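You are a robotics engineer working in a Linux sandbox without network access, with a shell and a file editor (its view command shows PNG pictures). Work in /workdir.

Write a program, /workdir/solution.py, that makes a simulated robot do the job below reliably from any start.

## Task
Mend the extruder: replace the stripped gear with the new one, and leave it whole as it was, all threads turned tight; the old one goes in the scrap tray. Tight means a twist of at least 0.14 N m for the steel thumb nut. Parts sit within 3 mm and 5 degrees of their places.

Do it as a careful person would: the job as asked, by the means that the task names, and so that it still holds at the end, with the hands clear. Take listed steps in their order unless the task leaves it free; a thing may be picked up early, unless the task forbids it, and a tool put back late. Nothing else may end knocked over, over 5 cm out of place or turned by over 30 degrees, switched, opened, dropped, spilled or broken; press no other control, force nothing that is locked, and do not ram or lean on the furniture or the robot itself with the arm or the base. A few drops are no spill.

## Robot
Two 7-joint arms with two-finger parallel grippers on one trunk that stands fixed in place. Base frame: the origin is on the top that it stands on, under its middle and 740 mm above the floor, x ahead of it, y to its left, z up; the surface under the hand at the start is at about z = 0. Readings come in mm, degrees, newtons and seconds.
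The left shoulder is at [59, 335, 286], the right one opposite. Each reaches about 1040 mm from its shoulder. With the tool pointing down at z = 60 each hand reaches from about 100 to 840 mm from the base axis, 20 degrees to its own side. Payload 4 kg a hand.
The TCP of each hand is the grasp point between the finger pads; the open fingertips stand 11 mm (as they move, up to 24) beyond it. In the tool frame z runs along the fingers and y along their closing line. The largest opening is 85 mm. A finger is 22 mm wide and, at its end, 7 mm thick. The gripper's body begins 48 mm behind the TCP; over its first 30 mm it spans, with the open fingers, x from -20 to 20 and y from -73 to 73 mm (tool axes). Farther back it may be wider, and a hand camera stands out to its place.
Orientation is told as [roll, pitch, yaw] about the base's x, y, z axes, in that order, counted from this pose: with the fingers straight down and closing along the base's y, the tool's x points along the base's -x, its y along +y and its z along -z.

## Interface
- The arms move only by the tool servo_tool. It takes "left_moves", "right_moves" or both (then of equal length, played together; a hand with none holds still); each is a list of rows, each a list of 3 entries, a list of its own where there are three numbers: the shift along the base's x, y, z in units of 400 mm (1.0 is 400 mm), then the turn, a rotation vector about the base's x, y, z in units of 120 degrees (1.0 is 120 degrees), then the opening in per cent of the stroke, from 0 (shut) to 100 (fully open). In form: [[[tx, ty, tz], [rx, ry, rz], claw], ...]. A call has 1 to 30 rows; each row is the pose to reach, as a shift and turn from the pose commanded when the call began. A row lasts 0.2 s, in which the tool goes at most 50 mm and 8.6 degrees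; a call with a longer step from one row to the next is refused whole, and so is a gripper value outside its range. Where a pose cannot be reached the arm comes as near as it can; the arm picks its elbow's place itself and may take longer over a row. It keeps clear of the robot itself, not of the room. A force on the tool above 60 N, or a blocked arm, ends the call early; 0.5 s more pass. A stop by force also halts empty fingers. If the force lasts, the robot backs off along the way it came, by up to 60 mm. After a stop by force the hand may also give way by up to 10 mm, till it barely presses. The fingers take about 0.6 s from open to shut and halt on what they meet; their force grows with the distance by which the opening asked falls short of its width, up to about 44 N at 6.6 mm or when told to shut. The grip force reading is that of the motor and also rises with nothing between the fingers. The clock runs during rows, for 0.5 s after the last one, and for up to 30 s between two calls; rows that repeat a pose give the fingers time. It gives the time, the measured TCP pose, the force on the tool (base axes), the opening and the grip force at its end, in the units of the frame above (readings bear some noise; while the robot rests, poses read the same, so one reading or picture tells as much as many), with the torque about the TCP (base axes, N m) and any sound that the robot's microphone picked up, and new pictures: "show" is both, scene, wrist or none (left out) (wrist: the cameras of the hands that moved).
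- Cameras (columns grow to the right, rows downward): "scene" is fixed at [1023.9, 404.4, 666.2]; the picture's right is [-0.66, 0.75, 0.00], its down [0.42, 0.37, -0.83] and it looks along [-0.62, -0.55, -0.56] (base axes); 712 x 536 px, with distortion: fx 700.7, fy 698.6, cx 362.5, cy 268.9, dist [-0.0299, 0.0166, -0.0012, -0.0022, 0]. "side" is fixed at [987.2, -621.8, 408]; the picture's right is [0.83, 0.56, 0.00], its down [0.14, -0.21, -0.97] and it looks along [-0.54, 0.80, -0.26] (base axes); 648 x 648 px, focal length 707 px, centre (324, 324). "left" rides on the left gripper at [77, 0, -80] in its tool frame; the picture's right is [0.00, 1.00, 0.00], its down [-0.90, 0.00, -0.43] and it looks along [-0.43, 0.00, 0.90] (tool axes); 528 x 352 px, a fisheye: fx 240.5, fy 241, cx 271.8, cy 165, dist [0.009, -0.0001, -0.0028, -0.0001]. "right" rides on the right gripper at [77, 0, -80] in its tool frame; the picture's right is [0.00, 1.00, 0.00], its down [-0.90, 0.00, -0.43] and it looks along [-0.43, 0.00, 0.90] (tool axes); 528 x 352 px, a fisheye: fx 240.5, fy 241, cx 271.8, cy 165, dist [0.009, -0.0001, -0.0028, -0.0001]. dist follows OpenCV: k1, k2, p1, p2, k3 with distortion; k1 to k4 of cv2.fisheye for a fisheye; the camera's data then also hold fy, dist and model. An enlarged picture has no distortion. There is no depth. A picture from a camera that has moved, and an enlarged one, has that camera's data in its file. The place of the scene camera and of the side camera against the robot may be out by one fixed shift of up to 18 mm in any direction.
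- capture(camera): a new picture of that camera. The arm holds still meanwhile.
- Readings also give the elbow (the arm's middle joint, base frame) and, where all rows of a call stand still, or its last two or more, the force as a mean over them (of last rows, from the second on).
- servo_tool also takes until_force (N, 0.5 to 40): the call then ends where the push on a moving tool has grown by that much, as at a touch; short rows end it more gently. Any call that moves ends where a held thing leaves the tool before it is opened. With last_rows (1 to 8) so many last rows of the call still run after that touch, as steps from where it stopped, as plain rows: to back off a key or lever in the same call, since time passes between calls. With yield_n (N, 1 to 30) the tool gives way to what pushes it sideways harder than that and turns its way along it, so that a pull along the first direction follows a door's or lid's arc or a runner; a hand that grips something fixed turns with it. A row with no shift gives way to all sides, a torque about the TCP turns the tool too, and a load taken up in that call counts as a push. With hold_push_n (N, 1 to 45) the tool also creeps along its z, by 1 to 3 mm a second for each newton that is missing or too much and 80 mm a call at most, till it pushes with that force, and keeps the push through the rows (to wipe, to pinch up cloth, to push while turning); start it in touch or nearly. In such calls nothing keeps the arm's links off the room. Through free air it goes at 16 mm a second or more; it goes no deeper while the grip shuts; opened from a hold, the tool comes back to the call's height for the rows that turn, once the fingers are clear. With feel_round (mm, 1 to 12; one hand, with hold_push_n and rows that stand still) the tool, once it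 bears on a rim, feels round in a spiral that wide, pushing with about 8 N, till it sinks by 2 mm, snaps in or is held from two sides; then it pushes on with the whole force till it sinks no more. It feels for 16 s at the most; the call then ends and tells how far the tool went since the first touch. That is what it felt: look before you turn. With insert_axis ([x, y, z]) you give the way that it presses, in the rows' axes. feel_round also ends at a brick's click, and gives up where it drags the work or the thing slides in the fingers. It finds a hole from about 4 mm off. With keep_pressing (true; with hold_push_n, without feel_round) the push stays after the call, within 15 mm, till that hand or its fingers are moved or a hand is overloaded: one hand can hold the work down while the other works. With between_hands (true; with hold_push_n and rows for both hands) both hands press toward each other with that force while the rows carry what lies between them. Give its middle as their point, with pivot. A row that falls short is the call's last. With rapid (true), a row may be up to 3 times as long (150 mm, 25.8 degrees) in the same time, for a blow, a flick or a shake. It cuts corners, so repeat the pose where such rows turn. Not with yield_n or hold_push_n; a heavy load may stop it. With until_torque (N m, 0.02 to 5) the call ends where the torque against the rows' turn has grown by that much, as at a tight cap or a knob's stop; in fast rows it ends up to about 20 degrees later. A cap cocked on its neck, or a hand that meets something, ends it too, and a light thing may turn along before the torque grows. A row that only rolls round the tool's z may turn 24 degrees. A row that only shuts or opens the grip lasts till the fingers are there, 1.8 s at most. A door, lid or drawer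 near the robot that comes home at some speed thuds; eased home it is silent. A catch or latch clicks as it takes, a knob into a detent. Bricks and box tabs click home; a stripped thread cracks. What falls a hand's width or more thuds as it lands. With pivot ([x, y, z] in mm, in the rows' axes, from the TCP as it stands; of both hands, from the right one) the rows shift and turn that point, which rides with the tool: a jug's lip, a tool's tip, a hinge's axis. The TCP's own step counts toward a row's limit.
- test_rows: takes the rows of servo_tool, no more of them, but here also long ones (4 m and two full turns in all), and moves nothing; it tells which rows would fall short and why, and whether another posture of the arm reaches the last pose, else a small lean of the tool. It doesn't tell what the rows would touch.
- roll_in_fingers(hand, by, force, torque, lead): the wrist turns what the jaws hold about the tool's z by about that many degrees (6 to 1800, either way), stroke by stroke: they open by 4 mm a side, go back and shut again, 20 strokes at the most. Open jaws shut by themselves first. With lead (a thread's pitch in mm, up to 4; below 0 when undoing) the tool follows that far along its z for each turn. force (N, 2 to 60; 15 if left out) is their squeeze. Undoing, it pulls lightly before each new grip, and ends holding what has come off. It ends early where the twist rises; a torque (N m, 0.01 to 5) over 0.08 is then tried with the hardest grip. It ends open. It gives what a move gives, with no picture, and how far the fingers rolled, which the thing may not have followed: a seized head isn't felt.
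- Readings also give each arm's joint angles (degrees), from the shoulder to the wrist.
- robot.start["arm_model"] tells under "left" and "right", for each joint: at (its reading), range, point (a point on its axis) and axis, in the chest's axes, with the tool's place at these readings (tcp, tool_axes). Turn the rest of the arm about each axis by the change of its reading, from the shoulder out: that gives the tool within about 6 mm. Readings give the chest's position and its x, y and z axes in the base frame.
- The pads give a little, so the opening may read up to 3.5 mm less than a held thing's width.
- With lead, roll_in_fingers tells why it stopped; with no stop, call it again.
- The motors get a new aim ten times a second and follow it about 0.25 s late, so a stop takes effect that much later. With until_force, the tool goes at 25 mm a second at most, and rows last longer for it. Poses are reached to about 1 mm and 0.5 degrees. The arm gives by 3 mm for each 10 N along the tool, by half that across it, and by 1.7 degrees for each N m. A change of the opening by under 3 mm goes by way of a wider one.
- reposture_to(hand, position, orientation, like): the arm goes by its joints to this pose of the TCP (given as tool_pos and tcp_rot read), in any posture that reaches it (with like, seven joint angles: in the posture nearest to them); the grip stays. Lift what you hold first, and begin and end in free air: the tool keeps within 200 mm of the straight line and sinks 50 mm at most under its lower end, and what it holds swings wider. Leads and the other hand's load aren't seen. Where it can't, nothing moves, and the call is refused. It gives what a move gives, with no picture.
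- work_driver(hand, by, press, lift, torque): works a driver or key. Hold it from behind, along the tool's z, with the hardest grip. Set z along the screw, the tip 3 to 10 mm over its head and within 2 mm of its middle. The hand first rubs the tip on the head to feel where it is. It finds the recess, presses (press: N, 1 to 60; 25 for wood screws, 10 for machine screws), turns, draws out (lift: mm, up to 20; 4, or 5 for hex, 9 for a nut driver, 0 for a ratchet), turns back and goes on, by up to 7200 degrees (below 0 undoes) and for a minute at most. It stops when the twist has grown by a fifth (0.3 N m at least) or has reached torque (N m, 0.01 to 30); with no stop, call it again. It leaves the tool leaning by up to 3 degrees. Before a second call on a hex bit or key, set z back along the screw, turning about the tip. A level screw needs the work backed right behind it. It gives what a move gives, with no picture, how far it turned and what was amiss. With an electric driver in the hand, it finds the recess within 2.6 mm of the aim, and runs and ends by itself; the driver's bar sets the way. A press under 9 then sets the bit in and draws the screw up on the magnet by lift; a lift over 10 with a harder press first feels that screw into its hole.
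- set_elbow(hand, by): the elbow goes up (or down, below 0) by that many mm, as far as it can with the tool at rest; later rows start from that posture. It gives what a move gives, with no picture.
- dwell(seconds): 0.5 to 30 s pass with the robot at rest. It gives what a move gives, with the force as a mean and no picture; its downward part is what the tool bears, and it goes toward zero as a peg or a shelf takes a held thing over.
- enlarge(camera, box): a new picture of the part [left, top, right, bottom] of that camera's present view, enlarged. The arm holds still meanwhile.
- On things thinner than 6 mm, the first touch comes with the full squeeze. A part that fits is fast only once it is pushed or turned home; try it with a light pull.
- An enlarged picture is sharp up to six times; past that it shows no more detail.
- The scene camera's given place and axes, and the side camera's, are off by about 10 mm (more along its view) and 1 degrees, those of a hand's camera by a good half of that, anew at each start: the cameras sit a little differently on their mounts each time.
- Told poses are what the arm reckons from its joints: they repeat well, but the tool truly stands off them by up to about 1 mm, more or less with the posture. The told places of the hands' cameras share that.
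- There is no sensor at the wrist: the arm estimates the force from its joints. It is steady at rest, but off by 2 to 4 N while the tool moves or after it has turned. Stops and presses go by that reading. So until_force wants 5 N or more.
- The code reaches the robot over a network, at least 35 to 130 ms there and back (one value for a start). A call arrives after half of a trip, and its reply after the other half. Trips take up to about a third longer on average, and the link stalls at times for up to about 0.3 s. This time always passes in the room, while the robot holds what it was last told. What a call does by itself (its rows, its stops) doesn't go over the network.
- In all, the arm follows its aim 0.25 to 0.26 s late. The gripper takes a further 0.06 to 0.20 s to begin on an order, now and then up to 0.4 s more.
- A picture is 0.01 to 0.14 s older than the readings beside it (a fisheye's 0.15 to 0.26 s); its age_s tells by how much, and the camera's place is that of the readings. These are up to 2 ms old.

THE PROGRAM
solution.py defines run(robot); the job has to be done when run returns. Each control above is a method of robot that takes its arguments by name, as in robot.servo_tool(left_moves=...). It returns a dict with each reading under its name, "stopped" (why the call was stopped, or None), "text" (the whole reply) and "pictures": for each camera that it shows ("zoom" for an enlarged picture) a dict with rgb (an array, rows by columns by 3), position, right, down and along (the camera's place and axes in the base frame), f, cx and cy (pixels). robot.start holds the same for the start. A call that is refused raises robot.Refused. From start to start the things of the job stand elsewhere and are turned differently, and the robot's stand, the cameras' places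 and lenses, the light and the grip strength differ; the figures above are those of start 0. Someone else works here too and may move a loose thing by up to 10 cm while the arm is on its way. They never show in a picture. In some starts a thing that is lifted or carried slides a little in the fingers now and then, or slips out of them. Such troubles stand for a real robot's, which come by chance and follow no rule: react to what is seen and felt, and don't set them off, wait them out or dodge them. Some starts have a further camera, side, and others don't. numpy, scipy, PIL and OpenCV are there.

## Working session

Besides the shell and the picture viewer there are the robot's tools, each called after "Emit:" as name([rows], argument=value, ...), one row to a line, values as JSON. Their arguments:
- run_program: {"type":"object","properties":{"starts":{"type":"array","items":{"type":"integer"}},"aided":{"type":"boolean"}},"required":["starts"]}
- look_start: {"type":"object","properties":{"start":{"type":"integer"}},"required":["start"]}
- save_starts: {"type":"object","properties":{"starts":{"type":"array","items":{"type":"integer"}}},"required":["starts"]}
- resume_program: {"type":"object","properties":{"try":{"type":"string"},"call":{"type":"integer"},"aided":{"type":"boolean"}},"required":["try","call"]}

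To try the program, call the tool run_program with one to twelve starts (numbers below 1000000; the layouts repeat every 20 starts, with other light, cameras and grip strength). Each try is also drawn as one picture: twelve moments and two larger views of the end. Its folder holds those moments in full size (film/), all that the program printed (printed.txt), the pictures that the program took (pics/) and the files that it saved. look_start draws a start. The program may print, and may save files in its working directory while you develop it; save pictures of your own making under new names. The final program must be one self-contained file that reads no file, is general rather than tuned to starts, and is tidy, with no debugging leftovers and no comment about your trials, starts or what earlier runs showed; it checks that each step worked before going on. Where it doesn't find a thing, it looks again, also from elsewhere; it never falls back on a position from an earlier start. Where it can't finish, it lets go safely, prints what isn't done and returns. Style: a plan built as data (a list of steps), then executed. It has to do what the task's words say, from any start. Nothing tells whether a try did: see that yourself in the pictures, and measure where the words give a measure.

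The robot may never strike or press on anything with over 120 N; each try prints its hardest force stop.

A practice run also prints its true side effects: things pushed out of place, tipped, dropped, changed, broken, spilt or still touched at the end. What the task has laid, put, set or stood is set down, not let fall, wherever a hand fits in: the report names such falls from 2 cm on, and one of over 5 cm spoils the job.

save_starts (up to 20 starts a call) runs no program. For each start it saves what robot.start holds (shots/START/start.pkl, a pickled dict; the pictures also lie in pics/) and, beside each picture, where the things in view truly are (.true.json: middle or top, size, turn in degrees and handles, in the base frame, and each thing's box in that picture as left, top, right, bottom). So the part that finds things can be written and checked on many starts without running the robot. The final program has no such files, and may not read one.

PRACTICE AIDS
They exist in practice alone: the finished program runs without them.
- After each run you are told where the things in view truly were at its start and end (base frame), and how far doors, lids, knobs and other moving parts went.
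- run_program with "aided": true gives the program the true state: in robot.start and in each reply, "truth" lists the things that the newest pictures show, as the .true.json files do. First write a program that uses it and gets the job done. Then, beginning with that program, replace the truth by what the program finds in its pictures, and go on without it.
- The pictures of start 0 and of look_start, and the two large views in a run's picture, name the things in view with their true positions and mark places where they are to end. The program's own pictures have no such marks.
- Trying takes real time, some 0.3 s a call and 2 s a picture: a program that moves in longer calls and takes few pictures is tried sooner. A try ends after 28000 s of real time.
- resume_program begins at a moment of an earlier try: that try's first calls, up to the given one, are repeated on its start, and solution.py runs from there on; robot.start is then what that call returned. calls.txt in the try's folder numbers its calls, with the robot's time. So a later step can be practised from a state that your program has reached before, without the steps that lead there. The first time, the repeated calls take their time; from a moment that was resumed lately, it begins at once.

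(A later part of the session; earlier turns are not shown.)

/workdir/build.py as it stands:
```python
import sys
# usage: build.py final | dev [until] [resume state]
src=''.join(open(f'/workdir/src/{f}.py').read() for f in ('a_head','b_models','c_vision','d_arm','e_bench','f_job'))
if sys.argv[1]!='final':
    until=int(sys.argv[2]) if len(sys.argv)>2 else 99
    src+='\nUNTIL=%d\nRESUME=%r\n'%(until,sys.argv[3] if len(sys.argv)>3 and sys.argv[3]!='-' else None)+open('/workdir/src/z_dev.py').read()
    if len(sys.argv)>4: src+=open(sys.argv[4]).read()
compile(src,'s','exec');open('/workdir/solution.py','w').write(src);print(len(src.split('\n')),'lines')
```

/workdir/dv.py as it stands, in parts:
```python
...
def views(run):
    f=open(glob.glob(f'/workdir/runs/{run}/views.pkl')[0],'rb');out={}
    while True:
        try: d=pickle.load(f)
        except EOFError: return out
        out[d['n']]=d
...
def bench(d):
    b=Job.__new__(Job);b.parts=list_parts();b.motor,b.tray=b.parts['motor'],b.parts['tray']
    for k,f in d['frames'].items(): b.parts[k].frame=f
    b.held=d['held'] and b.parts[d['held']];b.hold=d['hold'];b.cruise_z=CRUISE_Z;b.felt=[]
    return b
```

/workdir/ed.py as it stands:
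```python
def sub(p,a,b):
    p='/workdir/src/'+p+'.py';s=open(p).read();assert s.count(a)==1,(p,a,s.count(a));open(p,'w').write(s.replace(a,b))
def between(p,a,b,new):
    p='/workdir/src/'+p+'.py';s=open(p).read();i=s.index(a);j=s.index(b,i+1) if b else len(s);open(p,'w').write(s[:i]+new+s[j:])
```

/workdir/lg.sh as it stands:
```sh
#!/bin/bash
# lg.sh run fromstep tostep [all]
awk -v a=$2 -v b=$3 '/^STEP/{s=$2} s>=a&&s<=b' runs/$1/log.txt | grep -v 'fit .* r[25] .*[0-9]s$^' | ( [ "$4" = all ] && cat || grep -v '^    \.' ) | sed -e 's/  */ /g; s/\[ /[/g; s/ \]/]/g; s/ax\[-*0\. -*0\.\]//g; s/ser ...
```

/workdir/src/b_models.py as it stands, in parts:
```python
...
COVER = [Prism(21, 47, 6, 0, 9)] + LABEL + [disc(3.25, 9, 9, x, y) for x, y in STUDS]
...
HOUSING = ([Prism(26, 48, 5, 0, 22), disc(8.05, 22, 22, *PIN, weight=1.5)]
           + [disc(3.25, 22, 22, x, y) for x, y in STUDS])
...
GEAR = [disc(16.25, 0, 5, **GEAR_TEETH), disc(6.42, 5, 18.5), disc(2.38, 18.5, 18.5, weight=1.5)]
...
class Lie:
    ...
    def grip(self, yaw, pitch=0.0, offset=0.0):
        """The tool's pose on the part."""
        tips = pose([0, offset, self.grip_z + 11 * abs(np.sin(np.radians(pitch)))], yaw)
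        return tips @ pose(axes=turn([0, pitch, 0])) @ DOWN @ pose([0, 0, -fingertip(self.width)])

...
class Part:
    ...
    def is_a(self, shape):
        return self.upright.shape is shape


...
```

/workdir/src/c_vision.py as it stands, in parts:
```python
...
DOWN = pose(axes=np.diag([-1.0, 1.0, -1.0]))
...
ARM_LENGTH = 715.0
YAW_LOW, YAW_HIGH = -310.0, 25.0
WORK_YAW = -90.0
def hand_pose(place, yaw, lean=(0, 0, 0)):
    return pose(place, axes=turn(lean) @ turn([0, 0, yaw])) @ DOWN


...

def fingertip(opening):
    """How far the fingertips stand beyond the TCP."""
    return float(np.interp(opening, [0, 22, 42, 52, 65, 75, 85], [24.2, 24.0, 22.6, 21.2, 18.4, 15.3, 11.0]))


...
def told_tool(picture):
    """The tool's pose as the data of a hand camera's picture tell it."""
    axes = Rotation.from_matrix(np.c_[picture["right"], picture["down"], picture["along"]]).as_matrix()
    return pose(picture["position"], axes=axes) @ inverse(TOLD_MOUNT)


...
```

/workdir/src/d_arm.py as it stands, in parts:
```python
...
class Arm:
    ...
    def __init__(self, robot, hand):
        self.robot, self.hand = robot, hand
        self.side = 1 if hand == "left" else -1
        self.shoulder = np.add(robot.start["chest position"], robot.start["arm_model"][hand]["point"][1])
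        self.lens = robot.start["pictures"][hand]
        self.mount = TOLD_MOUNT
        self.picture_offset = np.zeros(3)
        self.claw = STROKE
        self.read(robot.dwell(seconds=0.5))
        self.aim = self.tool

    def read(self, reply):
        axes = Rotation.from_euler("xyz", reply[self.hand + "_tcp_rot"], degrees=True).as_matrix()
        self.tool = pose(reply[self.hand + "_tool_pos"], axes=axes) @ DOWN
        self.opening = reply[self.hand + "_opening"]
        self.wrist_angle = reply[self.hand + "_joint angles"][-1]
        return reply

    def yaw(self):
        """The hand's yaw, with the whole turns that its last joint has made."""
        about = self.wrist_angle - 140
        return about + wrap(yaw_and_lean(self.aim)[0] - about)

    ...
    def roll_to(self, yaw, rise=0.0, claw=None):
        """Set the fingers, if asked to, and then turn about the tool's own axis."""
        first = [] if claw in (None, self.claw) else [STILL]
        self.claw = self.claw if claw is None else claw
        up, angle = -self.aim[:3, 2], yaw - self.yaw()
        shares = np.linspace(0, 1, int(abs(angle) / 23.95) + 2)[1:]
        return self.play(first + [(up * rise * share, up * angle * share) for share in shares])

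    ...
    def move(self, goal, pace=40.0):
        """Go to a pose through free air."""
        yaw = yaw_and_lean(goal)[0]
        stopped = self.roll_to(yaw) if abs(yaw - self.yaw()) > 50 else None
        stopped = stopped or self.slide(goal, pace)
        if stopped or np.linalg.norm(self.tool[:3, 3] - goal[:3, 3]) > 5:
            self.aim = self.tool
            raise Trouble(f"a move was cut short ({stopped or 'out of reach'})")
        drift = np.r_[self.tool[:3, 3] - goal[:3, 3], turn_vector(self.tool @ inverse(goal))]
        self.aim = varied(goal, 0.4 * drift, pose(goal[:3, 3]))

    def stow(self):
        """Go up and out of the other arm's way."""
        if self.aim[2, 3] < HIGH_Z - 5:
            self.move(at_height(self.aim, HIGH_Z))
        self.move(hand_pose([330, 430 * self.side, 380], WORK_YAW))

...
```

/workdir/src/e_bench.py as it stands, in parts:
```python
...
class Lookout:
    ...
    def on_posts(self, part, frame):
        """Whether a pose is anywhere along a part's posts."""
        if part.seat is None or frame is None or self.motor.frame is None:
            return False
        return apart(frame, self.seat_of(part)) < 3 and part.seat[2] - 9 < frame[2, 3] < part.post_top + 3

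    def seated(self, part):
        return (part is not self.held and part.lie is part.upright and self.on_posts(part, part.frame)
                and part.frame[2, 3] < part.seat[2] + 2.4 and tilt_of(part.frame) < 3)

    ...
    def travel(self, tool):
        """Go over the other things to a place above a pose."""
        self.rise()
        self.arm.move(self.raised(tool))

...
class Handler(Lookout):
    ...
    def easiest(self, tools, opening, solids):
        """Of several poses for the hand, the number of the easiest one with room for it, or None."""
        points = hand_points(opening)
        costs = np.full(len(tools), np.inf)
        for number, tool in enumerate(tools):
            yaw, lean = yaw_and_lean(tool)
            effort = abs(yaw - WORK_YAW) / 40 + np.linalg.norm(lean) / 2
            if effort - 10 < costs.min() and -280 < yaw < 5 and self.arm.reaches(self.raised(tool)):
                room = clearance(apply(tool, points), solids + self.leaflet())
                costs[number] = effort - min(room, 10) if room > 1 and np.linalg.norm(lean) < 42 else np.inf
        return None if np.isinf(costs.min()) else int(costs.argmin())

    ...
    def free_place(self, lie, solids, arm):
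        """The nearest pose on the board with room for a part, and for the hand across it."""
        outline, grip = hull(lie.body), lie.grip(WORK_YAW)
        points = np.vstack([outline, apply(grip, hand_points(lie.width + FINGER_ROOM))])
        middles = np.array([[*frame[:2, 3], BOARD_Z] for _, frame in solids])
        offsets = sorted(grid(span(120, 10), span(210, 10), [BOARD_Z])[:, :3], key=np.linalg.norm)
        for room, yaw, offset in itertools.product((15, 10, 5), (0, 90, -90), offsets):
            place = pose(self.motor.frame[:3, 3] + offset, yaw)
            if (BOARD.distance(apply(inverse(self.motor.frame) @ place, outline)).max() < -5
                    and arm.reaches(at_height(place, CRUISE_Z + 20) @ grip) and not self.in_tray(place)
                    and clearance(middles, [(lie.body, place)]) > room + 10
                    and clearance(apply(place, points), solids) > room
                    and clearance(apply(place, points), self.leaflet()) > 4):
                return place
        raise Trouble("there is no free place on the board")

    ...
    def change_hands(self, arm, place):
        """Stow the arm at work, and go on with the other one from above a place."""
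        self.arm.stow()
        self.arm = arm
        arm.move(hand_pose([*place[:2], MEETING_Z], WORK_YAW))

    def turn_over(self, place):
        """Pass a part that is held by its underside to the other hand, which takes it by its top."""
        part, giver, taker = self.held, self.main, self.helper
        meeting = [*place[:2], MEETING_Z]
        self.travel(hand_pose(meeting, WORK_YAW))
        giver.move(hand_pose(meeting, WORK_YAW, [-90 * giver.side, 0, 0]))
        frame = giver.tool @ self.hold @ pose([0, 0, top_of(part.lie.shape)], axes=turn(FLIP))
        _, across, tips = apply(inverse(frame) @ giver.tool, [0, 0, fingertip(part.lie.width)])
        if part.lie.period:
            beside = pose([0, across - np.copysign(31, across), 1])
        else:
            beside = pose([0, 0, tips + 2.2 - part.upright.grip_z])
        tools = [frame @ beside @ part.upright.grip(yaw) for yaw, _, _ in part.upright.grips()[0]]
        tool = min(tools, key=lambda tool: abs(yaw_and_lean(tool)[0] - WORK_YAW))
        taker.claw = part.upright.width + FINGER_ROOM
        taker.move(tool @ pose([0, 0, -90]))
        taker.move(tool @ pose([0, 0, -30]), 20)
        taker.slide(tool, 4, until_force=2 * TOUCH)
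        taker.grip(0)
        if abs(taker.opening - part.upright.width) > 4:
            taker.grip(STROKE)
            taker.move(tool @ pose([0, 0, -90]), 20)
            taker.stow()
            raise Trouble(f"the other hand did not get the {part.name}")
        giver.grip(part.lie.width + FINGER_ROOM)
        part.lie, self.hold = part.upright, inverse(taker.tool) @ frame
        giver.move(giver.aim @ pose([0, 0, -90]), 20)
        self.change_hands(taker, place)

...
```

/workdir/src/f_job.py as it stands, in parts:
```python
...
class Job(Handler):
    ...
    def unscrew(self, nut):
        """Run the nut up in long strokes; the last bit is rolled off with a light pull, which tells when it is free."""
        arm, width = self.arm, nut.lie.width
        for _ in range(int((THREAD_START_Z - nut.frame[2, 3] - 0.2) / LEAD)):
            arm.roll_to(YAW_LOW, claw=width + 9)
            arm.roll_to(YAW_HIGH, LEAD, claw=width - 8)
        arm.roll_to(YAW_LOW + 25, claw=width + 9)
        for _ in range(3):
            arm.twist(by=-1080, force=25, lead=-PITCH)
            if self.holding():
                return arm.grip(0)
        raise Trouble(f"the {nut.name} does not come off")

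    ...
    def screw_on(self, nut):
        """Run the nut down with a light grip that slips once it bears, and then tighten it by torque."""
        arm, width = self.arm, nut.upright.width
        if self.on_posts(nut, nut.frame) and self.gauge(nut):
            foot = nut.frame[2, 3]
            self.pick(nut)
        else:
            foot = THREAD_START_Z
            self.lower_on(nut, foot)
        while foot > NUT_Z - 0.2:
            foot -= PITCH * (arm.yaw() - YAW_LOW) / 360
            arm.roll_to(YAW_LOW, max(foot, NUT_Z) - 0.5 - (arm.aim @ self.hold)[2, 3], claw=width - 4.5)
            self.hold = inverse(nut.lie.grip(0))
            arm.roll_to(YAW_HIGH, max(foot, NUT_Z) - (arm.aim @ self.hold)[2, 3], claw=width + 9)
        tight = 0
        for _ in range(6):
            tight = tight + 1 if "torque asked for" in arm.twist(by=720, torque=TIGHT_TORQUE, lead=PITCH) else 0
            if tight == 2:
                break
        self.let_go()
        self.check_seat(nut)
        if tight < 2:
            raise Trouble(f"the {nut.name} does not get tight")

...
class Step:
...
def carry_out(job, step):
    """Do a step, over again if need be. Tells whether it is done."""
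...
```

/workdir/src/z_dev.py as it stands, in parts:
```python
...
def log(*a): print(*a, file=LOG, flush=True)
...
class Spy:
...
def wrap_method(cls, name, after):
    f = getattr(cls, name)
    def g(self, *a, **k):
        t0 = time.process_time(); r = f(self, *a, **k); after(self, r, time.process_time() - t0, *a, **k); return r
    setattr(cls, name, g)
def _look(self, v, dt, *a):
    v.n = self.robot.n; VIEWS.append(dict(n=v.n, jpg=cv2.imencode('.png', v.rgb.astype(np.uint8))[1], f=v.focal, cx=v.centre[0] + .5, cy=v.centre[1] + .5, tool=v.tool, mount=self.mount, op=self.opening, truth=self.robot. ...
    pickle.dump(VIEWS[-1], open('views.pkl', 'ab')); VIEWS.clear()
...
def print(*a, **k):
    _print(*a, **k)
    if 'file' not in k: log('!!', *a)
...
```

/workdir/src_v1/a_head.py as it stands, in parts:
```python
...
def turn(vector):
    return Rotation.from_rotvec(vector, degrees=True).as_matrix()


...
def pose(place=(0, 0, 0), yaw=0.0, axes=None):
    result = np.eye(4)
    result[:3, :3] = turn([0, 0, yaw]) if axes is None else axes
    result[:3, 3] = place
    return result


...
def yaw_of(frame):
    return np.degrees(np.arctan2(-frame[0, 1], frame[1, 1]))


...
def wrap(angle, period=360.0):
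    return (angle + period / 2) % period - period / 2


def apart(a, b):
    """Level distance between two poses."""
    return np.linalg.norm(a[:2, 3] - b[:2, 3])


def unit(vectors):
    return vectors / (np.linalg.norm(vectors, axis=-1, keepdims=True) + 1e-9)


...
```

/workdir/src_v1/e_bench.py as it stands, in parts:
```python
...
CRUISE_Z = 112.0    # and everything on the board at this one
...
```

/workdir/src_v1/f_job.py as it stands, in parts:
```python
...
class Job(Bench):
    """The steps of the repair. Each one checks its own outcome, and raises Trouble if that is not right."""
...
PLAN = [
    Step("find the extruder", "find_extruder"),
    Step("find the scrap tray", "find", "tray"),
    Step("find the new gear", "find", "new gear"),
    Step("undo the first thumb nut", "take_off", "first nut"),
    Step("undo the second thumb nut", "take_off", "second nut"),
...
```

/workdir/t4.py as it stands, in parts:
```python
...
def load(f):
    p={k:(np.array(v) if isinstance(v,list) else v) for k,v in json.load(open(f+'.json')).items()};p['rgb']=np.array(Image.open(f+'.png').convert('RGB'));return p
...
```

```bash
cd /workdir && cat > /tmp/e.py <<'EOF'
from ed import *
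between('e_bench','        if part is self.tray:\n            return np.mean(red','    def recognise','''        glare = red > 240
        if part is self.tray:
            return np.mean(glare | (red > 1.25 * green + 5)) < 0.8
        if part.is_a(COVER):
            return np.mean(np.abs(red - blue) < 0.3 * (red + blue)) < 0.6
        if self.on_posts(part, fit.frame) or np.mean(glare) > 0.5:
            return False
        if part.is_a(GEAR):
            return (np.median(blue) < 0.72 * np.median(red)) != (part.name == "old gear")
        return part.is_a(HOUSING) and np.mean(glare | (red > blue + 15)) < 0.6

''')
EOF
PYTHONPATH=. python /tmp/e.py
sed -i "s/frames={k: p.frame for k, p in JOB.parts.items()}, held/frames={k: p.frame for k, p in JOB.parts.items()}, lies={k: (p.lies.index(p.lie), p.fallen) for k, p in JOB.parts.items()}, held/" src/z_dev.py
python - <<'EOF'
s=open('/workdir/dv.py').read()
s=s.replace("    b.held=d['held']","    for k,(l,fa) in d.get('lies',{}).items(): b.parts[k].lie=b.parts[k].lies[l];b.parts[k].fallen=fa\n    b.held=d['held']")
open('/workdir/dv.py','w').write(s)
EOF
python build.py dev
```

```text
1504 lines
```

Emit:
run_program(starts=[1,17,18,19], aided=true)

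```text
start 1: the program ran to its end; ended at 19 s after 14 calls; force stops 0; side effects: none; picture: runs/017_start1/film.png
truly, at the start (base frame, mm): new gear middle [667.0, -77.0, 18.0], turned -143.0 degrees; gear housing middle [590.0, -51.0, 66.0], turned 90.0 degrees; housing cover middle [590.0, -50.0, 81.0], turned 90.0 degrees; steel thumb nut middle [604.0, -89.0, 92.0], turned 90.0 degrees; steel thumb nut middle [576.0, -11.0, 92.0], turned 90.0 degrees; scrap tray top [515.0, 115.0, 13.0], turned 90.0 degrees; scrap tray middle [515.0, 115.0, 20.0], turned 90.0 degrees; yellow patch plug middle [488.0, -428.0, 14.0], turned 90.0 degrees; extruder leaflet middle [301.0, -55.0, 133.0], turned 91.0 degrees; extruder motor middle [590.0, -50.0, 53.0], turned 90.0 degrees; yellow patch lead middle [355.0, -428.0, 12.0]; extruder project board middle [590.0, -50.0, 25.0], turned 90.0 degrees; patch lead board middle [355.0, -528.0, 5.0], turned 90.0 degrees; yellow patch plug middle [222.0, -428.0, 14.0], turned 90.0 degrees; blue t-shirt middle [373.0, 423.0, 34.0], its own corners (two of the hem, then the upper outer ends) [[374.0, 492.0, 2.0], [373.0, 436.0, 1.0], [280.0, 395.0, 1.0], [455.0, 482.0, 5.0]], the middle of its top edge [368.0, 332.0, 2.0], 21% lying open
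truly, at the end (base frame, mm): new gear middle [667.0, -77.0, 18.0], turned -143.0 degrees; gear housing middle [590.0, -51.0, 66.0], turned 90.0 degrees; housing cover middle [590.0, -50.0, 81.0], turned 90.0 degrees; steel thumb nut middle [604.0, -89.0, 92.0], turned 90.0 degrees; steel thumb nut middle [576.0, -11.0, 92.0], turned 90.0 degrees; scrap tray top [515.0, 115.0, 13.0], turned 90.0 degrees; yellow patch plug middle [488.0, -428.0, 14.0], turned 90.0 degrees; extruder leaflet middle [301.0, -55.0, 133.0], turned 91.0 degrees; extruder motor middle [590.0, -50.0, 53.0], turned 90.0 degrees; blue t-shirt middle [373.0, 423.0, 34.0], its own corners (two of the hem, then the upper outer ends) [[374.0, 492.0, 2.0], [373.0, 436.0, 1.0], [280.0, 395.0, 1.0], [455.0, 482.0, 5.0]], the middle of its top edge [368.0, 332.0, 2.0], 21% lying open; yellow patch lead middle [355.0, -428.0, 12.0]; scrap tray middle [515.0, 115.0, 20.0], turned 90.0 degrees; extruder project board middle [590.0, -50.0, 25.0], turned 90.0 degrees; patch lead board middle [355.0, -528.0, 5.0], turned 90.0 degrees; yellow patch plug middle [222.0, -428.0, 14.0], turned 90.0 degrees
find the extruder: a move was cut short (out of reach)
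find the extruder: a move was cut short (out of reach)
find the extruder: a move was cut short (out of reach)
find the extruder: a move was cut short (out of reach)
find the extruder: a move was cut short (out of reach)
Not done from: find the extruder

start 17: the program ran to its end; ended at 22 s after 15 calls; force stops 0; side effects: none; picture: runs/017_start17/film.png
truly, at the start (base frame, mm): new gear middle [643.0, -241.0, 14.0], turned -144.0 degrees; gear housing middle [490.0, -51.0, 66.0], turned 90.0 degrees; housing cover middle [490.0, -50.0, 81.0], turned 90.0 degrees; steel thumb nut middle [504.0, -89.0, 92.0], turned 90.0 degrees; steel thumb nut middle [476.0, -11.0, 92.0], turned 90.0 degrees; scrap tray top [415.0, 115.0, 13.0], turned 90.0 degrees; scrap tray middle [415.0, 115.0, 20.0], turned 90.0 degrees; extruder motor middle [490.0, -50.0, 53.0], turned 90.0 degrees; extruder project board middle [490.0, -50.0, 25.0], turned 90.0 degrees; yellow patch plug middle [388.0, -428.0, 14.0], turned 90.0 degrees; extruder leaflet middle [209.0, -51.0, 133.0], turned 97.0 degrees; blue t-shirt middle [273.0, 423.0, 34.0], its own corners (two of the hem, then the upper outer ends) [[274.0, 492.0, 2.0], [273.0, 436.0, 1.0], [180.0, 395.0, 1.0], [355.0, 482.0, 5.0]], the middle of its top edge [268.0, 332.0, 2.0], 21% lying open; yellow patch lead middle [255.0, -428.0, 12.0]
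truly, at the end (base frame, mm): new gear middle [643.0, -241.0, 14.0], turned -144.0 degrees; gear housing middle [490.0, -51.0, 66.0], turned 90.0 degrees; housing cover middle [490.0, -50.0, 81.0], turned 90.0 degrees; steel thumb nut middle [504.0, -89.0, 92.0], turned 90.0 degrees; steel thumb nut middle [476.0, -11.0, 92.0], turned 90.0 degrees; scrap tray top [415.0, 115.0, 13.0], turned 90.0 degrees; extruder motor middle [490.0, -50.0, 53.0], turned 90.0 degrees; scrap tray middle [415.0, 115.0, 20.0], turned 90.0 degrees; extruder project board middle [490.0, -50.0, 25.0], turned 90.0 degrees; blue t-shirt middle [273.0, 423.0, 34.0], its own corners (two of the hem, then the upper outer ends) [[274.0, 492.0, 2.0], [273.0, 436.0, 1.0], [180.0, 395.0, 1.0], [355.0, 482.0, 5.0]], the middle of its top edge [268.0, 332.0, 2.0], 21% lying open; yellow patch plug middle [388.0, -428.0, 14.0], turned 90.0 degrees; extruder leaflet middle [209.0, -51.0, 133.0], turned 97.0 degrees; yellow patch lead middle [255.0, -428.0, 12.0]
find the extruder: a move was cut short (out of reach)
find the extruder: a move was cut short (out of reach)
find the extruder: a move was cut short (out of reach)
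find the extruder: a move was cut short (out of reach)
find the extruder: a move was cut short (out of reach)
Not done from: find the extruder

start 18: the program ran to its end; ended at 20 s after 14 calls; force stops 0; side effects: none; picture: runs/017_start18/film.png
truly, at the start (base frame, mm): new gear middle [689.0, -32.0, 18.0], turned -1.0 degrees; gear housing middle [590.0, -51.0, 66.0], turned 90.0 degrees; housing cover middle [590.0, -50.0, 81.0], turned 90.0 degrees; steel thumb nut middle [604.0, -89.0, 92.0], turned 90.0 degrees; steel thumb nut middle [576.0, -11.0, 92.0], turned 90.0 degrees; scrap tray top [569.0, 86.0, 13.0], turned 8.0 degrees; extruder motor middle [590.0, -50.0, 53.0], turned 90.0 degrees; extruder leaflet middle [296.0, -58.0, 133.0], turned 82.0 degrees; extruder project board middle [590.0, -50.0, 25.0], turned 90.0 degrees; yellow patch plug middle [488.0, -428.0, 14.0], turned 90.0 degrees; yellow patch lead middle [355.0, -428.0, 12.0]; scrap tray middle [569.0, 86.0, 20.0], turned 8.0 degrees; yellow patch plug middle [222.0, -428.0, 14.0], turned 90.0 degrees; patch lead board middle [355.0, -528.0, 5.0], turned 90.0 degrees
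truly, at the end (base frame, mm): new gear middle [689.0, -32.0, 18.0], turned -1.0 degrees; gear housing middle [590.0, -51.0, 66.0], turned 90.0 degrees; housing cover middle [590.0, -50.0, 81.0], turned 90.0 degrees; steel thumb nut middle [604.0, -89.0, 92.0], turned 90.0 degrees; steel thumb nut middle [576.0, -11.0, 92.0], turned 90.0 degrees; scrap tray top [569.0, 86.0, 13.0], turned 8.0 degrees; extruder motor middle [590.0, -50.0, 53.0], turned 90.0 degrees; extruder leaflet middle [296.0, -58.0, 133.0], turned 82.0 degrees; extruder project board middle [590.0, -50.0, 25.0], turned 90.0 degrees; yellow patch plug middle [488.0, -428.0, 14.0], turned 90.0 degrees; blue t-shirt middle [373.0, 423.0, 34.0], its own corners (two of the hem, then the upper outer ends) [[374.0, 492.0, 2.0], [373.0, 436.0, 1.0], [280.0, 395.0, 1.0], [455.0, 482.0, 5.0]], the middle of its top edge [368.0, 332.0, 2.0], 21% lying open; yellow patch lead middle [355.0, -428.0, 12.0]; scrap tray middle [569.0, 86.0, 20.0], turned 8.0 degrees
find the extruder: a move was cut short (out of reach)
find the extruder: a move was cut short (out of reach)
find the extruder: a move was cut short (out of reach)
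find the extruder: a move was cut short (out of reach)
find the extruder: a move was cut short (out of reach)
Not done from: find the extruder

start 19: the program ran to its end; ended at 18 s after 13 calls; force stops 0; side effects: none; picture: runs/017_start19/film.png
truly, at the start (base frame, mm): new gear middle [645.0, -192.0, 18.0], turned -89.0 degrees; gear housing middle [540.0, -1.0, 66.0], turned 90.0 degrees; housing cover middle [540.0, 0.0, 81.0], turned 90.0 degrees; steel thumb nut middle [554.0, -39.0, 92.0], turned 90.0 degrees; steel thumb nut middle [526.0, 39.0, 92.0], turned 90.0 degrees; scrap tray top [465.0, 165.0, 13.0], turned 90.0 degrees; scrap tray middle [465.0, 165.0, 20.0], turned 90.0 degrees; extruder leaflet middle [263.0, -9.0, 133.0], turned 93.0 degrees; extruder motor middle [540.0, 0.0, 53.0], turned 90.0 degrees; extruder project board middle [540.0, 0.0, 25.0], turned 90.0 degrees; yellow patch plug middle [438.0, -378.0, 14.0], turned 90.0 degrees; blue t-shirt middle [323.0, 473.0, 34.0], its own corners (two of the hem, then the upper outer ends) [[324.0, 542.0, 2.0], [323.0, 486.0, 1.0], [230.0, 445.0, 1.0], [405.0, 532.0, 5.0]], the middle of its top edge [318.0, 382.0, 2.0], 21% lying open; yellow patch lead middle [305.0, -378.0, 12.0]
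truly, at the end (base frame, mm): new gear middle [645.0, -192.0, 18.0], turned -89.0 degrees; gear housing middle [540.0, -1.0, 66.0], turned 90.0 degrees; housing cover middle [540.0, 0.0, 81.0], turned 90.0 degrees; steel thumb nut middle [554.0, -39.0, 92.0], turned 90.0 degrees; steel thumb nut middle [526.0, 39.0, 92.0], turned 90.0 degrees; scrap tray top [465.0, 165.0, 13.0], turned 90.0 degrees; scrap tray middle [465.0, 165.0, 20.0], turned 90.0 degrees; extruder leaflet middle [263.0, -9.0, 133.0], turned 93.0 degrees; extruder motor middle [540.0, 0.0, 53.0], turned 90.0 degrees; blue t-shirt middle [323.0, 473.0, 34.0], its own corners (two of the hem, then the upper outer ends) [[324.0, 542.0, 2.0], [323.0, 486.0, 1.0], [230.0, 445.0, 1.0], [405.0, 532.0, 5.0]], the middle of its top edge [318.0, 382.0, 2.0], 21% lying open; extruder project board middle [540.0, 0.0, 25.0], turned 90.0 degrees; yellow patch plug middle [438.0, -378.0, 14.0], turned 90.0 degrees; yellow patch lead middle [305.0, -378.0, 12.0]
find the extruder: a move was cut short (out of reach)
find the extruder: a move was cut short (out of reach)
find the extruder: a move was cut short (out of reach)
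find the extruder: a move was cut short (out of reach)
find the extruder: a move was cut short (out of reach)
Not done from: find the extruder
```

```bash
cd /workdir && W=230 ./lg.sh 017_start1 0 0 all | head -12; grep -n "stow\|330" src_v1/*.py; python - <<'EOF'
import pickle,glob
s=pickle.load(open(sorted(glob.glob('/workdir/shots/*/start.pkl'))[0],'rb'))
import numpy as np
for h in ('left','right'):
    m=s['arm_model'][h]
    for k,v in m.items(): print(h,k,np.round(np.array(v),2).tolist())
EOF
```

```text
 . 1 dwell t1.1 [476.7 -261.2 276.2] [0. -0.1 0.] F [-0.2 0.3 -0.1] Tz -0.01 op 85.3 0.2 j7 139.7 {'seconds': 0.5} 
 . 2 dwell t2.1 [476.7 -261.2 276.2] [0. -0.1 0.] F [0.1 0.2 0.] Tz 0.0 op 85.3 0.0 j7 139.7 {'seconds': 0.5} 
STEP 0 find the extruder call 2 t 2.1 cpu 0
 . 4 t6.3 [444.8 114.2 314.9] [0.3 -0.3 -82.2] F [-0.3 0.3 2.3] Tz -0.16 op 85.3 0.0 j7 175.3 ('d', [-0.0, 0.0, 0.0], -90) 
 . 5 t7.5 [410.7 200.8 331.9] [0.4 -0.4 -82.1] F [0. 0.2 -0.6] Tz -0.33 op 85.3 0.1 j7 175.4 ('d', [-115.7, 315.8, 64.2], 0) 
!! find the extruder: a move was cut short (out of reach)
 . 6 t8.8 [476.5 -261. 307.2] [0. -0.1 -0.1] F [0.4 -0.3 -2.1] Tz -0.09 op 85.3 0.0 j7 141.4 ('d', [0.0, 0.0, 31.0], 0) 
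 . 8 t11.5 [404.8 210.6 333.2] [0.4 -0.3 -82.1] F [0. -1.9 1.] Tz -0.31 op 85.3 0.1 j7 175.2 ('d', [-80.7, 229.2, 48.1], -8) 
!! find the extruder: a move was cut short (out of reach)
 . 10 t13.9 [400.5 219.3 334.2] [0.8 -0.6 -82.1] F [-1.6 -0.7 0.1] Tz -0.17 op 85.3 0.0 j7 175.0 ('d', [-74.8, 219.4, 46.8], -8) 
!! find the extruder: a move was cut short (out of reach)
 . 12 t16.3 [396.2 227.2 335.] [0.8 -0.6 -82.1] F [0.2 -1.9 0.] Tz -0.34 op 85.3 0.1 j7 174.9 ('d', [-70.5, 210.7, 45.8], -8) 
src_v1/f_job.py:13:        """Choose the hand, stow the other one, and calibrate the camera on the cover's label."""
src_v1/f_job.py:19:        Arm(self.robot, idle).move(hand_pose([330, 430 * side, 380], 0))
left at [-8.13, 15.15, -37.27, 95.32, 9.54, 72.75, 149.06]
left range [[-175.0, 175.0], [-126.0, 126.0], [-175.0, 175.0], [2.0, 145.0], [-175.0, 175.0], [-117.0, 117.0], [-175.0, 175.0]]
left point [[60.0, 330.0, -128.3], [59.2, 335.3, 0.0], [112.8, 349.4, 203.1], [164.2, 351.6, 407.2], [331.8, 243.5, 346.4], [418.4, 191.2, 315.0], [418.3, 191.0, 147.5]]
left axis [[0.0, 0.0, -1.0], [-0.14, 0.99, 0.0], [0.26, 0.04, 0.97], [0.47, 0.87, -0.16], [0.82, -0.49, -0.3], [0.52, 0.86, 0.0], [0.0, 0.0, -1.0]]Traceback (most recent call last):
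    return bound(*args, **kwds)
numpy._core._exceptions._UFuncOutputCastingError: Cannot cast ufunc 'multiply' output from dtype('float64') to dtype('bool') with casting rule 'same_kind'

During handling of the above exception, another exception occurred:

Traceback (most recent call last):
  File "<stdin>", line 6, in <module>
numpy._core._exceptions._UFuncOutputCastingError: Cannot cast ufunc 'multiply' output from dtype('float64') to dtype('bool') with casting rule 'same_kind'
```

```bash
cd /workdir && cat > /tmp/e.py <<'EOF'
from ed import *
between('c_vision','YAW_LOW, YAW_HIGH =','def fingertip','''YAW_LOW, YAW_HIGH = -310.0, 25.0    # a hand's yaws are those of the right hand, and mirrored for the left one
WORK_YAW = -90.0


''')
sub('d_arm','''        self.side = 1 if hand == "left" else -1
''','''        self.mirror = -1 if hand == "left" else 1
        self.clockwise, self.anticlockwise = (YAW_LOW, YAW_HIGH)[::self.mirror]
''')
sub('d_arm','''    def yaw(self):''','''    def pose_at(self, place, yaw, lean=(0, 0, 0)):
        return pose(place, axes=turn(lean) @ turn([0, 0, yaw * self.mirror])) @ DOWN

    def yaw_and_lean(self, tool):
        """The inverse of pose_at, with the yaw in the wrist's range."""
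        up = -tool[:3, 2]
        lean = unit(np.cross([0, 0, 1], up)) * np.degrees(np.arccos(np.clip(up[2], -1, 1)))
        middle = (YAW_LOW + YAW_HIGH) / 2
        return middle + wrap(yaw_of(turn(lean).T @ tool[:3, :3]) * self.mirror - middle), lean

    def yaw(self):''')
sub('d_arm','wrap(yaw_and_lean(self.aim)','wrap(self.yaw_and_lean(self.aim)')
sub('d_arm','-self.aim[:3, 2], yaw - self.yaw()','-self.aim[:3, 2], (yaw - self.yaw()) * self.mirror')
sub('d_arm','yaw = yaw_and_lean(goal)','yaw = self.yaw_and_lean(goal)')
sub('d_arm','hand_pose([330, 430 * self.side, 380], WORK_YAW)','self.pose_at([330, -430 * self.mirror, 380], WORK_YAW)')
s=open('src/e_bench.py').read()
s=s.replace('giver.move(hand_pose(meeting, WORK_YAW, [-90 * giver.side, 0, 0]))','giver.move(giver.pose_at(meeting, WORK_YAW, [90 * giver.mirror, 0, 0]))')
s=s.replace('self.travel(hand_pose(meeting','self.travel(giver.pose_at(meeting').replace('arm.move(hand_pose([*place','arm.move(arm.pose_at([*place')
s=s.replace('abs(yaw_and_lean(tool)[0]','abs(taker.yaw_and_lean(tool)[0]').replace('= yaw_and_lean(tool)','= self.arm.yaw_and_lean(tool)').replace('hand_pose(','self.arm.pose_at(')
s=s.replace('lie.grip(WORK_YAW)','lie.grip(WORK_YAW * arm.mirror)')
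open('src/e_bench.py','w').write(s)
s=open('src/f_job.py').read()
s=s.replace('roll_to(YAW_LOW + 25,','roll_to(arm.clockwise + 25 * arm.mirror,').replace('roll_to(YAW_LOW','roll_to(arm.clockwise').replace('roll_to(YAW_HIGH','roll_to(arm.anticlockwise').replace('(arm.yaw() - YAW_LOW)','abs(arm.yaw() - arm.clockwise)')
open('src/f_job.py','w').write(s)
EOF
PYTHONPATH=. python /tmp/e.py; grep -n "hand_pose\|YAW_LOW\|\.side\b" src/*.py; python build.py dev
```

```text
src/c_vision.py:8:YAW_LOW, YAW_HIGH = -310.0, 25.0    # a hand's yaws are those of the right hand, and mirrored for the left one
src/d_arm.py:18:        self.clockwise, self.anticlockwise = (YAW_LOW, YAW_HIGH)[::self.mirror]
src/d_arm.py:41:        middle = (YAW_LOW + YAW_HIGH) / 2
src/e_bench.py:177:            self.stand_over(part.top(guess.frame), max(yaw, YAW_LOW), 55)
src/f_job.py:3:LEAD = PITCH * (YAW_HIGH - YAW_LOW) / 360       # how far a nut goes in one stroke of the wrist
1503 lines
```

Emit:
run_program(starts=[1,17,18,19], aided=true)

```text
start 1: the program ran to its end; ended at 798 s after 360 calls; force stops 0; side effects: none; picture: runs/018_start1/film.png
truly, at the start (base frame, mm): new gear middle [667.0, -77.0, 18.0], turned -143.0 degrees; gear housing middle [590.0, -51.0, 66.0], turned 90.0 degrees; housing cover middle [590.0, -50.0, 81.0], turned 90.0 degrees; steel thumb nut middle [604.0, -89.0, 92.0], turned 90.0 degrees; steel thumb nut middle [576.0, -11.0, 92.0], turned 90.0 degrees; scrap tray top [515.0, 115.0, 13.0], turned 90.0 degrees; scrap tray middle [515.0, 115.0, 20.0], turned 90.0 degrees; yellow patch plug middle [488.0, -428.0, 14.0], turned 90.0 degrees; extruder leaflet middle [301.0, -55.0, 133.0], turned 91.0 degrees; extruder motor middle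 [590.0, -50.0, 53.0], turned 90.0 degrees; yellow patch lead middle [355.0, -428.0, 12.0]; extruder project board middle [590.0, -50.0, 25.0], turned 90.0 degrees; patch lead board middle [355.0, -528.0, 5.0], turned 90.0 degrees; yellow patch plug middle [222.0, -428.0, 14.0], turned 90.0 degrees; blue t-shirt middle [373.0, 423.0, 34.0], its own corners (two of the hem, then the upper outer ends) [[374.0, 492.0, 2.0], [373.0, 436.0, 1.0], [280.0, 395.0, 1.0], [455.0, 482.0, 5.0]], the middle of its top edge [368.0, 332.0, 2.0], 21% lying open
truly, at the end (base frame, mm): new gear middle [589.0, -39.0, 66.0], turned 163.0 degrees; gear housing middle [590.0, -52.0, 66.0], turned 90.0 degrees; housing cover middle [590.0, -51.0, 81.0], turned 90.0 degrees; steel thumb nut middle [604.0, -90.0, 92.0], turned 85.0 degrees; steel thumb nut middle [576.0, -12.0, 92.0], turned 86.0 degrees; stripped gear middle [521.0, 103.0, 22.0], turned 29.0 degrees; scrap tray top [515.0, 115.0, 13.0], turned 90.0 degrees; extruder motor middle [590.0, -51.0, 53.0], turned 90.0 degrees; extruder project board middle [590.0, -50.0, 25.0], turned 90.0 degrees; extruder leaflet middle [301.0, -55.0, 133.0], turned 91.0 degrees; blue t-shirt middle [373.0, 423.0, 34.0], its own corners (two of the hem, then the upper outer ends) [[374.0, 492.0, 2.0], [373.0, 436.0, 1.0], [280.0, 395.0, 1.0], [455.0, 482.0, 5.0]], the middle of its top edge [368.0, 332.0, 2.0], 21% lying open; scrap tray middle [515.0, 115.0, 20.0], turned 90.0 degrees; yellow patch plug middle [488.0, -428.0, 14.0], turned 90.0 degrees; yellow patch lead middle [355.0, -428.0, 12.0]
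done 360 798.2

start 17: the program ran to its end; ended at 872 s after 394 calls; force stops 0; side effects: none; picture: runs/018_start17/film.png
truly, at the start (base frame, mm): new gear middle [643.0, -241.0, 14.0], turned -144.0 degrees; gear housing middle [490.0, -51.0, 66.0], turned 90.0 degrees; housing cover middle [490.0, -50.0, 81.0], turned 90.0 degrees; steel thumb nut middle [504.0, -89.0, 92.0], turned 90.0 degrees; steel thumb nut middle [476.0, -11.0, 92.0], turned 90.0 degrees; scrap tray top [415.0, 115.0, 13.0], turned 90.0 degrees; scrap tray middle [415.0, 115.0, 20.0], turned 90.0 degrees; extruder motor middle [490.0, -50.0, 53.0], turned 90.0 degrees; extruder project board middle [490.0, -50.0, 25.0], turned 90.0 degrees; yellow patch plug middle [388.0, -428.0, 14.0], turned 90.0 degrees; extruder leaflet middle [209.0, -51.0, 133.0], turned 97.0 degrees; blue t-shirt middle [273.0, 423.0, 34.0], its own corners (two of the hem, then the upper outer ends) [[274.0, 492.0, 2.0], [273.0, 436.0, 1.0], [180.0, 395.0, 1.0], [355.0, 482.0, 5.0]], the middle of its top edge [268.0, 332.0, 2.0], 21% lying open; yellow patch lead middle [255.0, -428.0, 12.0]
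truly, at the end (base frame, mm): new gear middle [490.0, -39.0, 66.0], turned 103.0 degrees; gear housing middle [490.0, -52.0, 66.0], turned 90.0 degrees; housing cover middle [490.0, -52.0, 81.0], turned 90.0 degrees; steel thumb nut middle [504.0, -90.0, 92.0], turned 69.0 degrees; steel thumb nut middle [476.0, -12.0, 92.0], turned 70.0 degrees; stripped gear middle [420.0, 102.0, 22.0], turned 29.0 degrees; scrap tray top [415.0, 115.0, 13.0], turned 90.0 degrees; extruder motor middle [490.0, -51.0, 53.0], turned 90.0 degrees; extruder project board middle [490.0, -51.0, 25.0], turned 90.0 degrees; extruder leaflet middle [209.0, -51.0, 133.0], turned 97.0 degrees; blue t-shirt middle [273.0, 423.0, 34.0], its own corners (two of the hem, then the upper outer ends) [[274.0, 492.0, 2.0], [273.0, 436.0, 1.0], [180.0, 395.0, 1.0], [355.0, 482.0, 5.0]], the middle of its top edge [268.0, 332.0, 2.0], 21% lying open; scrap tray middle [415.0, 115.0, 20.0], turned 90.0 degrees; yellow patch plug middle [388.0, -428.0, 14.0], turned 90.0 degrees; yellow patch lead middle [255.0, -428.0, 12.0]
done 394 871.6

start 18: the program ran to its end; ended at 839 s after 370 calls; force stops 0; side effects: none; picture: runs/018_start18/film.png
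truly, at the start (base frame, mm): new gear middle [689.0, -32.0, 18.0], turned -1.0 degrees; gear housing middle [590.0, -51.0, 66.0], turned 90.0 degrees; housing cover middle [590.0, -50.0, 81.0], turned 90.0 degrees; steel thumb nut middle [604.0, -89.0, 92.0], turned 90.0 degrees; steel thumb nut middle [576.0, -11.0, 92.0], turned 90.0 degrees; scrap tray top [569.0, 86.0, 13.0], turned 8.0 degrees; extruder motor middle [590.0, -50.0, 53.0], turned 90.0 degrees; extruder leaflet middle [296.0, -58.0, 133.0], turned 82.0 degrees; extruder project board middle [590.0, -50.0, 25.0], turned 90.0 degrees; yellow patch plug middle [488.0, -428.0, 14.0], turned 90.0 degrees; yellow patch lead middle [355.0, -428.0, 12.0]; scrap tray middle [569.0, 86.0, 20.0], turned 8.0 degrees; yellow patch plug middle [222.0, -428.0, 14.0], turned 90.0 degrees; patch lead board middle [355.0, -528.0, 5.0], turned 90.0 degrees
truly, at the end (base frame, mm): new gear middle [590.0, -39.0, 66.0], turned 0.0 degrees; gear housing middle [590.0, -52.0, 66.0], turned 90.0 degrees; housing cover middle [591.0, -51.0, 81.0], turned 90.0 degrees; steel thumb nut middle [604.0, -89.0, 92.0], turned 82.0 degrees; steel thumb nut middle [576.0, -12.0, 92.0], turned 80.0 degrees; stripped gear middle [570.0, 82.0, 22.0], turned 89.0 degrees; scrap tray top [569.0, 86.0, 13.0], turned 9.0 degrees; extruder motor middle [590.0, -50.0, 53.0], turned 90.0 degrees; extruder project board middle [590.0, -50.0, 25.0], turned 90.0 degrees; scrap tray middle [569.0, 86.0, 20.0], turned 9.0 degrees; extruder leaflet middle [296.0, -58.0, 133.0], turned 82.0 degrees; blue t-shirt middle [373.0, 423.0, 34.0], its own corners (two of the hem, then the upper outer ends) [[374.0, 492.0, 2.0], [373.0, 436.0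, 1.0], [280.0, 395.0, 1.0], [455.0, 482.0, 5.0]], the middle of its top edge [368.0, 332.0, 2.0], 21% lying open; yellow patch plug middle [488.0, -428.0, 14.0], turned 90.0 degrees; yellow patch lead middle [355.0, -428.0, 12.0]
done 370 839.1

start 19: the program ran to its end; ended at 834 s after 380 calls; force stops 0; side effects: none; picture: runs/018_start19/film.png
truly, at the start (base frame, mm): new gear middle [645.0, -192.0, 18.0], turned -89.0 degrees; gear housing middle [540.0, -1.0, 66.0], turned 90.0 degrees; housing cover middle [540.0, 0.0, 81.0], turned 90.0 degrees; steel thumb nut middle [554.0, -39.0, 92.0], turned 90.0 degrees; steel thumb nut middle [526.0, 39.0, 92.0], turned 90.0 degrees; scrap tray top [465.0, 165.0, 13.0], turned 90.0 degrees; scrap tray middle [465.0, 165.0, 20.0], turned 90.0 degrees; extruder leaflet middle [263.0, -9.0, 133.0], turned 93.0 degrees; extruder motor middle [540.0, 0.0, 53.0], turned 90.0 degrees; extruder project board middle [540.0, 0.0, 25.0], turned 90.0 degrees; yellow patch plug middle [438.0, -378.0, 14.0], turned 90.0 degrees; blue t-shirt middle [323.0, 473.0, 34.0], its own corners (two of the hem, then the upper outer ends) [[324.0, 542.0, 2.0], [323.0, 486.0, 1.0], [230.0, 445.0, 1.0], [405.0, 532.0, 5.0]], the middle of its top edge [318.0, 382.0, 2.0], 21% lying open; yellow patch lead middle [305.0, -378.0, 12.0]
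truly, at the end (base frame, mm): new gear middle [541.0, 12.0, 66.0], turned -92.0 degrees; gear housing middle [541.0, -1.0, 66.0], turned 90.0 degrees; housing cover middle [541.0, -1.0, 81.0], turned 90.0 degrees; steel thumb nut middle [555.0, -39.0, 92.0], turned 82.0 degrees; steel thumb nut middle [526.0, 39.0, 92.0], turned 83.0 degrees; stripped gear middle [471.0, 153.0, 22.0], turned 29.0 degrees; scrap tray top [465.0, 165.0, 13.0], turned 90.0 degrees; extruder motor middle [541.0, 0.0, 53.0], turned 90.0 degrees; extruder project board middle [540.0, 0.0, 25.0], turned 90.0 degrees; extruder leaflet middle [263.0, -9.0, 133.0], turned 93.0 degrees; blue t-shirt middle [323.0, 473.0, 34.0], its own corners (two of the hem, then the upper outer ends) [[324.0, 542.0, 2.0], [323.0, 486.0, 1.0], [230.0, 445.0, 1.0], [405.0, 532.0, 5.0]], the middle of its top edge [318.0, 382.0, 2.0], 21% lying open; scrap tray middle [465.0, 165.0, 20.0], turned 90.0 degrees; yellow patch plug middle [438.0, -378.0, 14.0], turned 90.0 degrees; yellow patch lead middle [305.0, -378.0, 12.0]
put the gear housing back: the housing is no longer where it was
done 380 834.1
```

```bash
cd /workdir && rm -rf src_v2 && cp -r src src_v2; ls shots | tr '\n' ' '; for r in runs/016*; do echo $r $(tail -1 $r/calls.txt | cut -c1-100); done; cat > x3.py <<'EOF'

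def run(robot):
    """resume from the end of a drop run: every loose part counts as fallen"""
    global JOB
    import glob
    spy = Spy(robot); now = robot.dwell(seconds=0.5); best = None
    for f in glob.glob('/workdir/runs/016_*/last.pkl'):
        d = pickle.load(open(f, 'rb')); e = np.linalg.norm(d['tool'][:3, 3] - now['right_tool_pos'])
        if best is None or e < best[0]: best = e, d, f.split('start')[1].split('/')[0]
    _, d, n = best
    spy.start = pickle.load(open('/workdir/shots/%s/start.pkl' % n, 'rb'))
    JOB = job = Job(spy); job.cruise_z = CRUISE_Z; arm = job.arm; arm.mount = d['mount']; arm.claw = d['op']
    arm.picture_offset = np.mean([arm.read(robot.dwell(seconds=.5)) and arm.tool[:3, 3] for _ in range(4)], 0) - told_tool(robot.capture(camera='right')['pictures']['right'])[:3, 3]
    for k, f in d['frames'].items(): job.parts[k].frame = f
    for p in job.parts.values(): p.fallen = p.name not in ('motor', 'tray') and not job.seated(p)
    for number, step in enumerate(TODO[int(n)]):
        step = PLAN[step] if isinstance(step, int) else Step('off ' + step, 'take_off', step)
        log('STEP', number, step.aim, 'call', spy.n, 't', spy.t, 'cpu %.0f' % time.process_time())
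        if not carry_out(job, step):
            print("Not done: " + step.aim)
            if not carry_out(job, Step("let go", "free_hand")): break
    spy.capture(camera='scene')
ATTEMPTS = 2
def _snap(self, r, dt, *a):
    if abs(self.aim[2, 2]) < .5:
        cv2.imwrite('hand%d.png' % self.robot.n, np.hstack([self.robot.r.enlarge(camera=h, box=[150, 60, 390, 300])['pictures']['zoom']['rgb'] for h in ('right', 'left')])[..., ::-1])
wrap_method(Arm, 'grip', _snap)
TODO = {18: ['first nut', 'cover'], 19: ['housing', 'cover'], 13: ['old gear', 'housing']}
EOF
python - <<'EOF'
from dv import *
for r in glob.glob('runs/016*'):
    W=views(r.split('/')[1]);d=W[max(W)];fr=d['frames']
    key={'old gear':'stripped','housing':'gear housing','cover':'cover','new gear':'new gear'}
    for k,s in key.items():
        ts=[t for t in d['truth'] if s in t['name'] and 'tilt' in t]
        if ts and apart(pose(ts[0]['centre']),fr[k])>8: fr[k]=pose([*ts[0]['centre'][:2],9]);print(r,k)
    pickle.dump({k:d[k] for k in ('tool','mount','op','frames')},open(r+'/last.pkl','wb'))
EOF
python build.py dev 99 - x3.py
```

```text
0 1 10 11 12 13 14 15 16 17 18 19 2 3 4 5 6 7 8 9 runs/016_start1 99 200.4 s enlarge
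runs/016_start13 214 404.6 s enlarge
runs/016_start16 301 520.0 s enlarge
runs/016_start17 102 212.2 s enlarge
runs/016_start18 284 509.3 s enlarge
runs/016_start19 319 551.8 s enlarge
runs/016_start5 92 183.6 s enlarge
runs/016_start9 316 532.1 s enlarge
runs/016_start18 new gear
runs/016_start13 cover
runs/016_start16 new gear
runs/016_start9 new gear
runs/016_start19 new gear
1531 lines
```

```bash
cd /workdir && sed -i "s/^TODO = .*/TODO = {18: ['first nut', 'cover'], 19: ['housing', 'cover'], 16: ['new gear', 'old gear', 'housing'], 13: ['cover', 'second nut'], 9: ['cover', 'old gear', 'housing']}/" x3.py && python build.py dev 99 - x3.py
```

```text
1531 lines
```

Emit:
resume_program(try="016_start18", call=284, aided=true)

```text
start 18: the program ran to its end; ended at 539 s after 26 calls; force stops 0; side effects: extruder nut0 is still touched; extruder gear worn was dropped, not set down; picture: runs/019_start18/film.png
truly, at the start (base frame, mm): new gear middle [689.0, -32.0, 18.0], turned -1.0 degrees; gear housing middle [590.0, -51.0, 66.0], turned 90.0 degrees; housing cover middle [590.0, -50.0, 81.0], turned 90.0 degrees; steel thumb nut middle [604.0, -89.0, 92.0], turned 90.0 degrees; steel thumb nut middle [576.0, -11.0, 92.0], turned 90.0 degrees; scrap tray top [569.0, 86.0, 13.0], turned 8.0 degrees; extruder motor middle [590.0, -50.0, 53.0], turned 90.0 degrees; extruder leaflet middle [296.0, -58.0, 133.0], turned 82.0 degrees; extruder project board middle [590.0, -50.0, 25.0], turned 90.0 degrees; yellow patch plug middle [488.0, -428.0, 14.0], turned 90.0 degrees; yellow patch lead middle [355.0, -428.0, 12.0]; scrap tray middle [569.0, 86.0, 20.0], turned 8.0 degrees; yellow patch plug middle [222.0, -428.0, 14.0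], turned 90.0 degrees; patch lead board middle [355.0, -528.0, 5.0], turned 90.0 degrees
truly, at the end (base frame, mm): new gear middle [602.0, -14.0, 64.0], turned 11.0 degrees; gear housing middle [651.0, -101.0, 20.0], turned 89.0 degrees; housing cover middle [518.0, -91.0, 14.0], turned 108.0 degrees; steel thumb nut middle [656.0, 25.0, 201.0], turned -162.0 degrees; steel thumb nut middle [600.0, -199.0, 16.0], turned 150.0 degrees; stripped gear middle [539.0, -24.0, 20.0], turned 103.0 degrees; scrap tray top [569.0, 86.0, 13.0], turned 8.0 degrees; extruder motor middle [591.0, -50.0, 53.0], turned 90.0 degrees; scrap tray middle [569.0, 86.0, 20.0], turned 8.0 degrees; extruder project board middle [590.0, -50.0, 25.0], turned 90.0 degrees; blue t-shirt middle [373.0, 423.0, 34.0], its own corners (two of the hem, then the upper outer ends) [[374.0, 492.0, 2.0], [373.0, 436.0, 1.0], [280.0, 395.0, 1.0], [455.0, 482.0, 5.0]], the middle of its top edge [368.0, 332.0, 2.0], 21% lying open; extruder leaflet middle [296.0, -58.0, 133.0], turned 82.0 degrees
off first nut: a move was cut short (out of reach)
off first nut: a move was cut short (out of reach)
Not done: off first nut
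let go: a move was cut short (out of reach)
let go: a move was cut short (out of reach)
```

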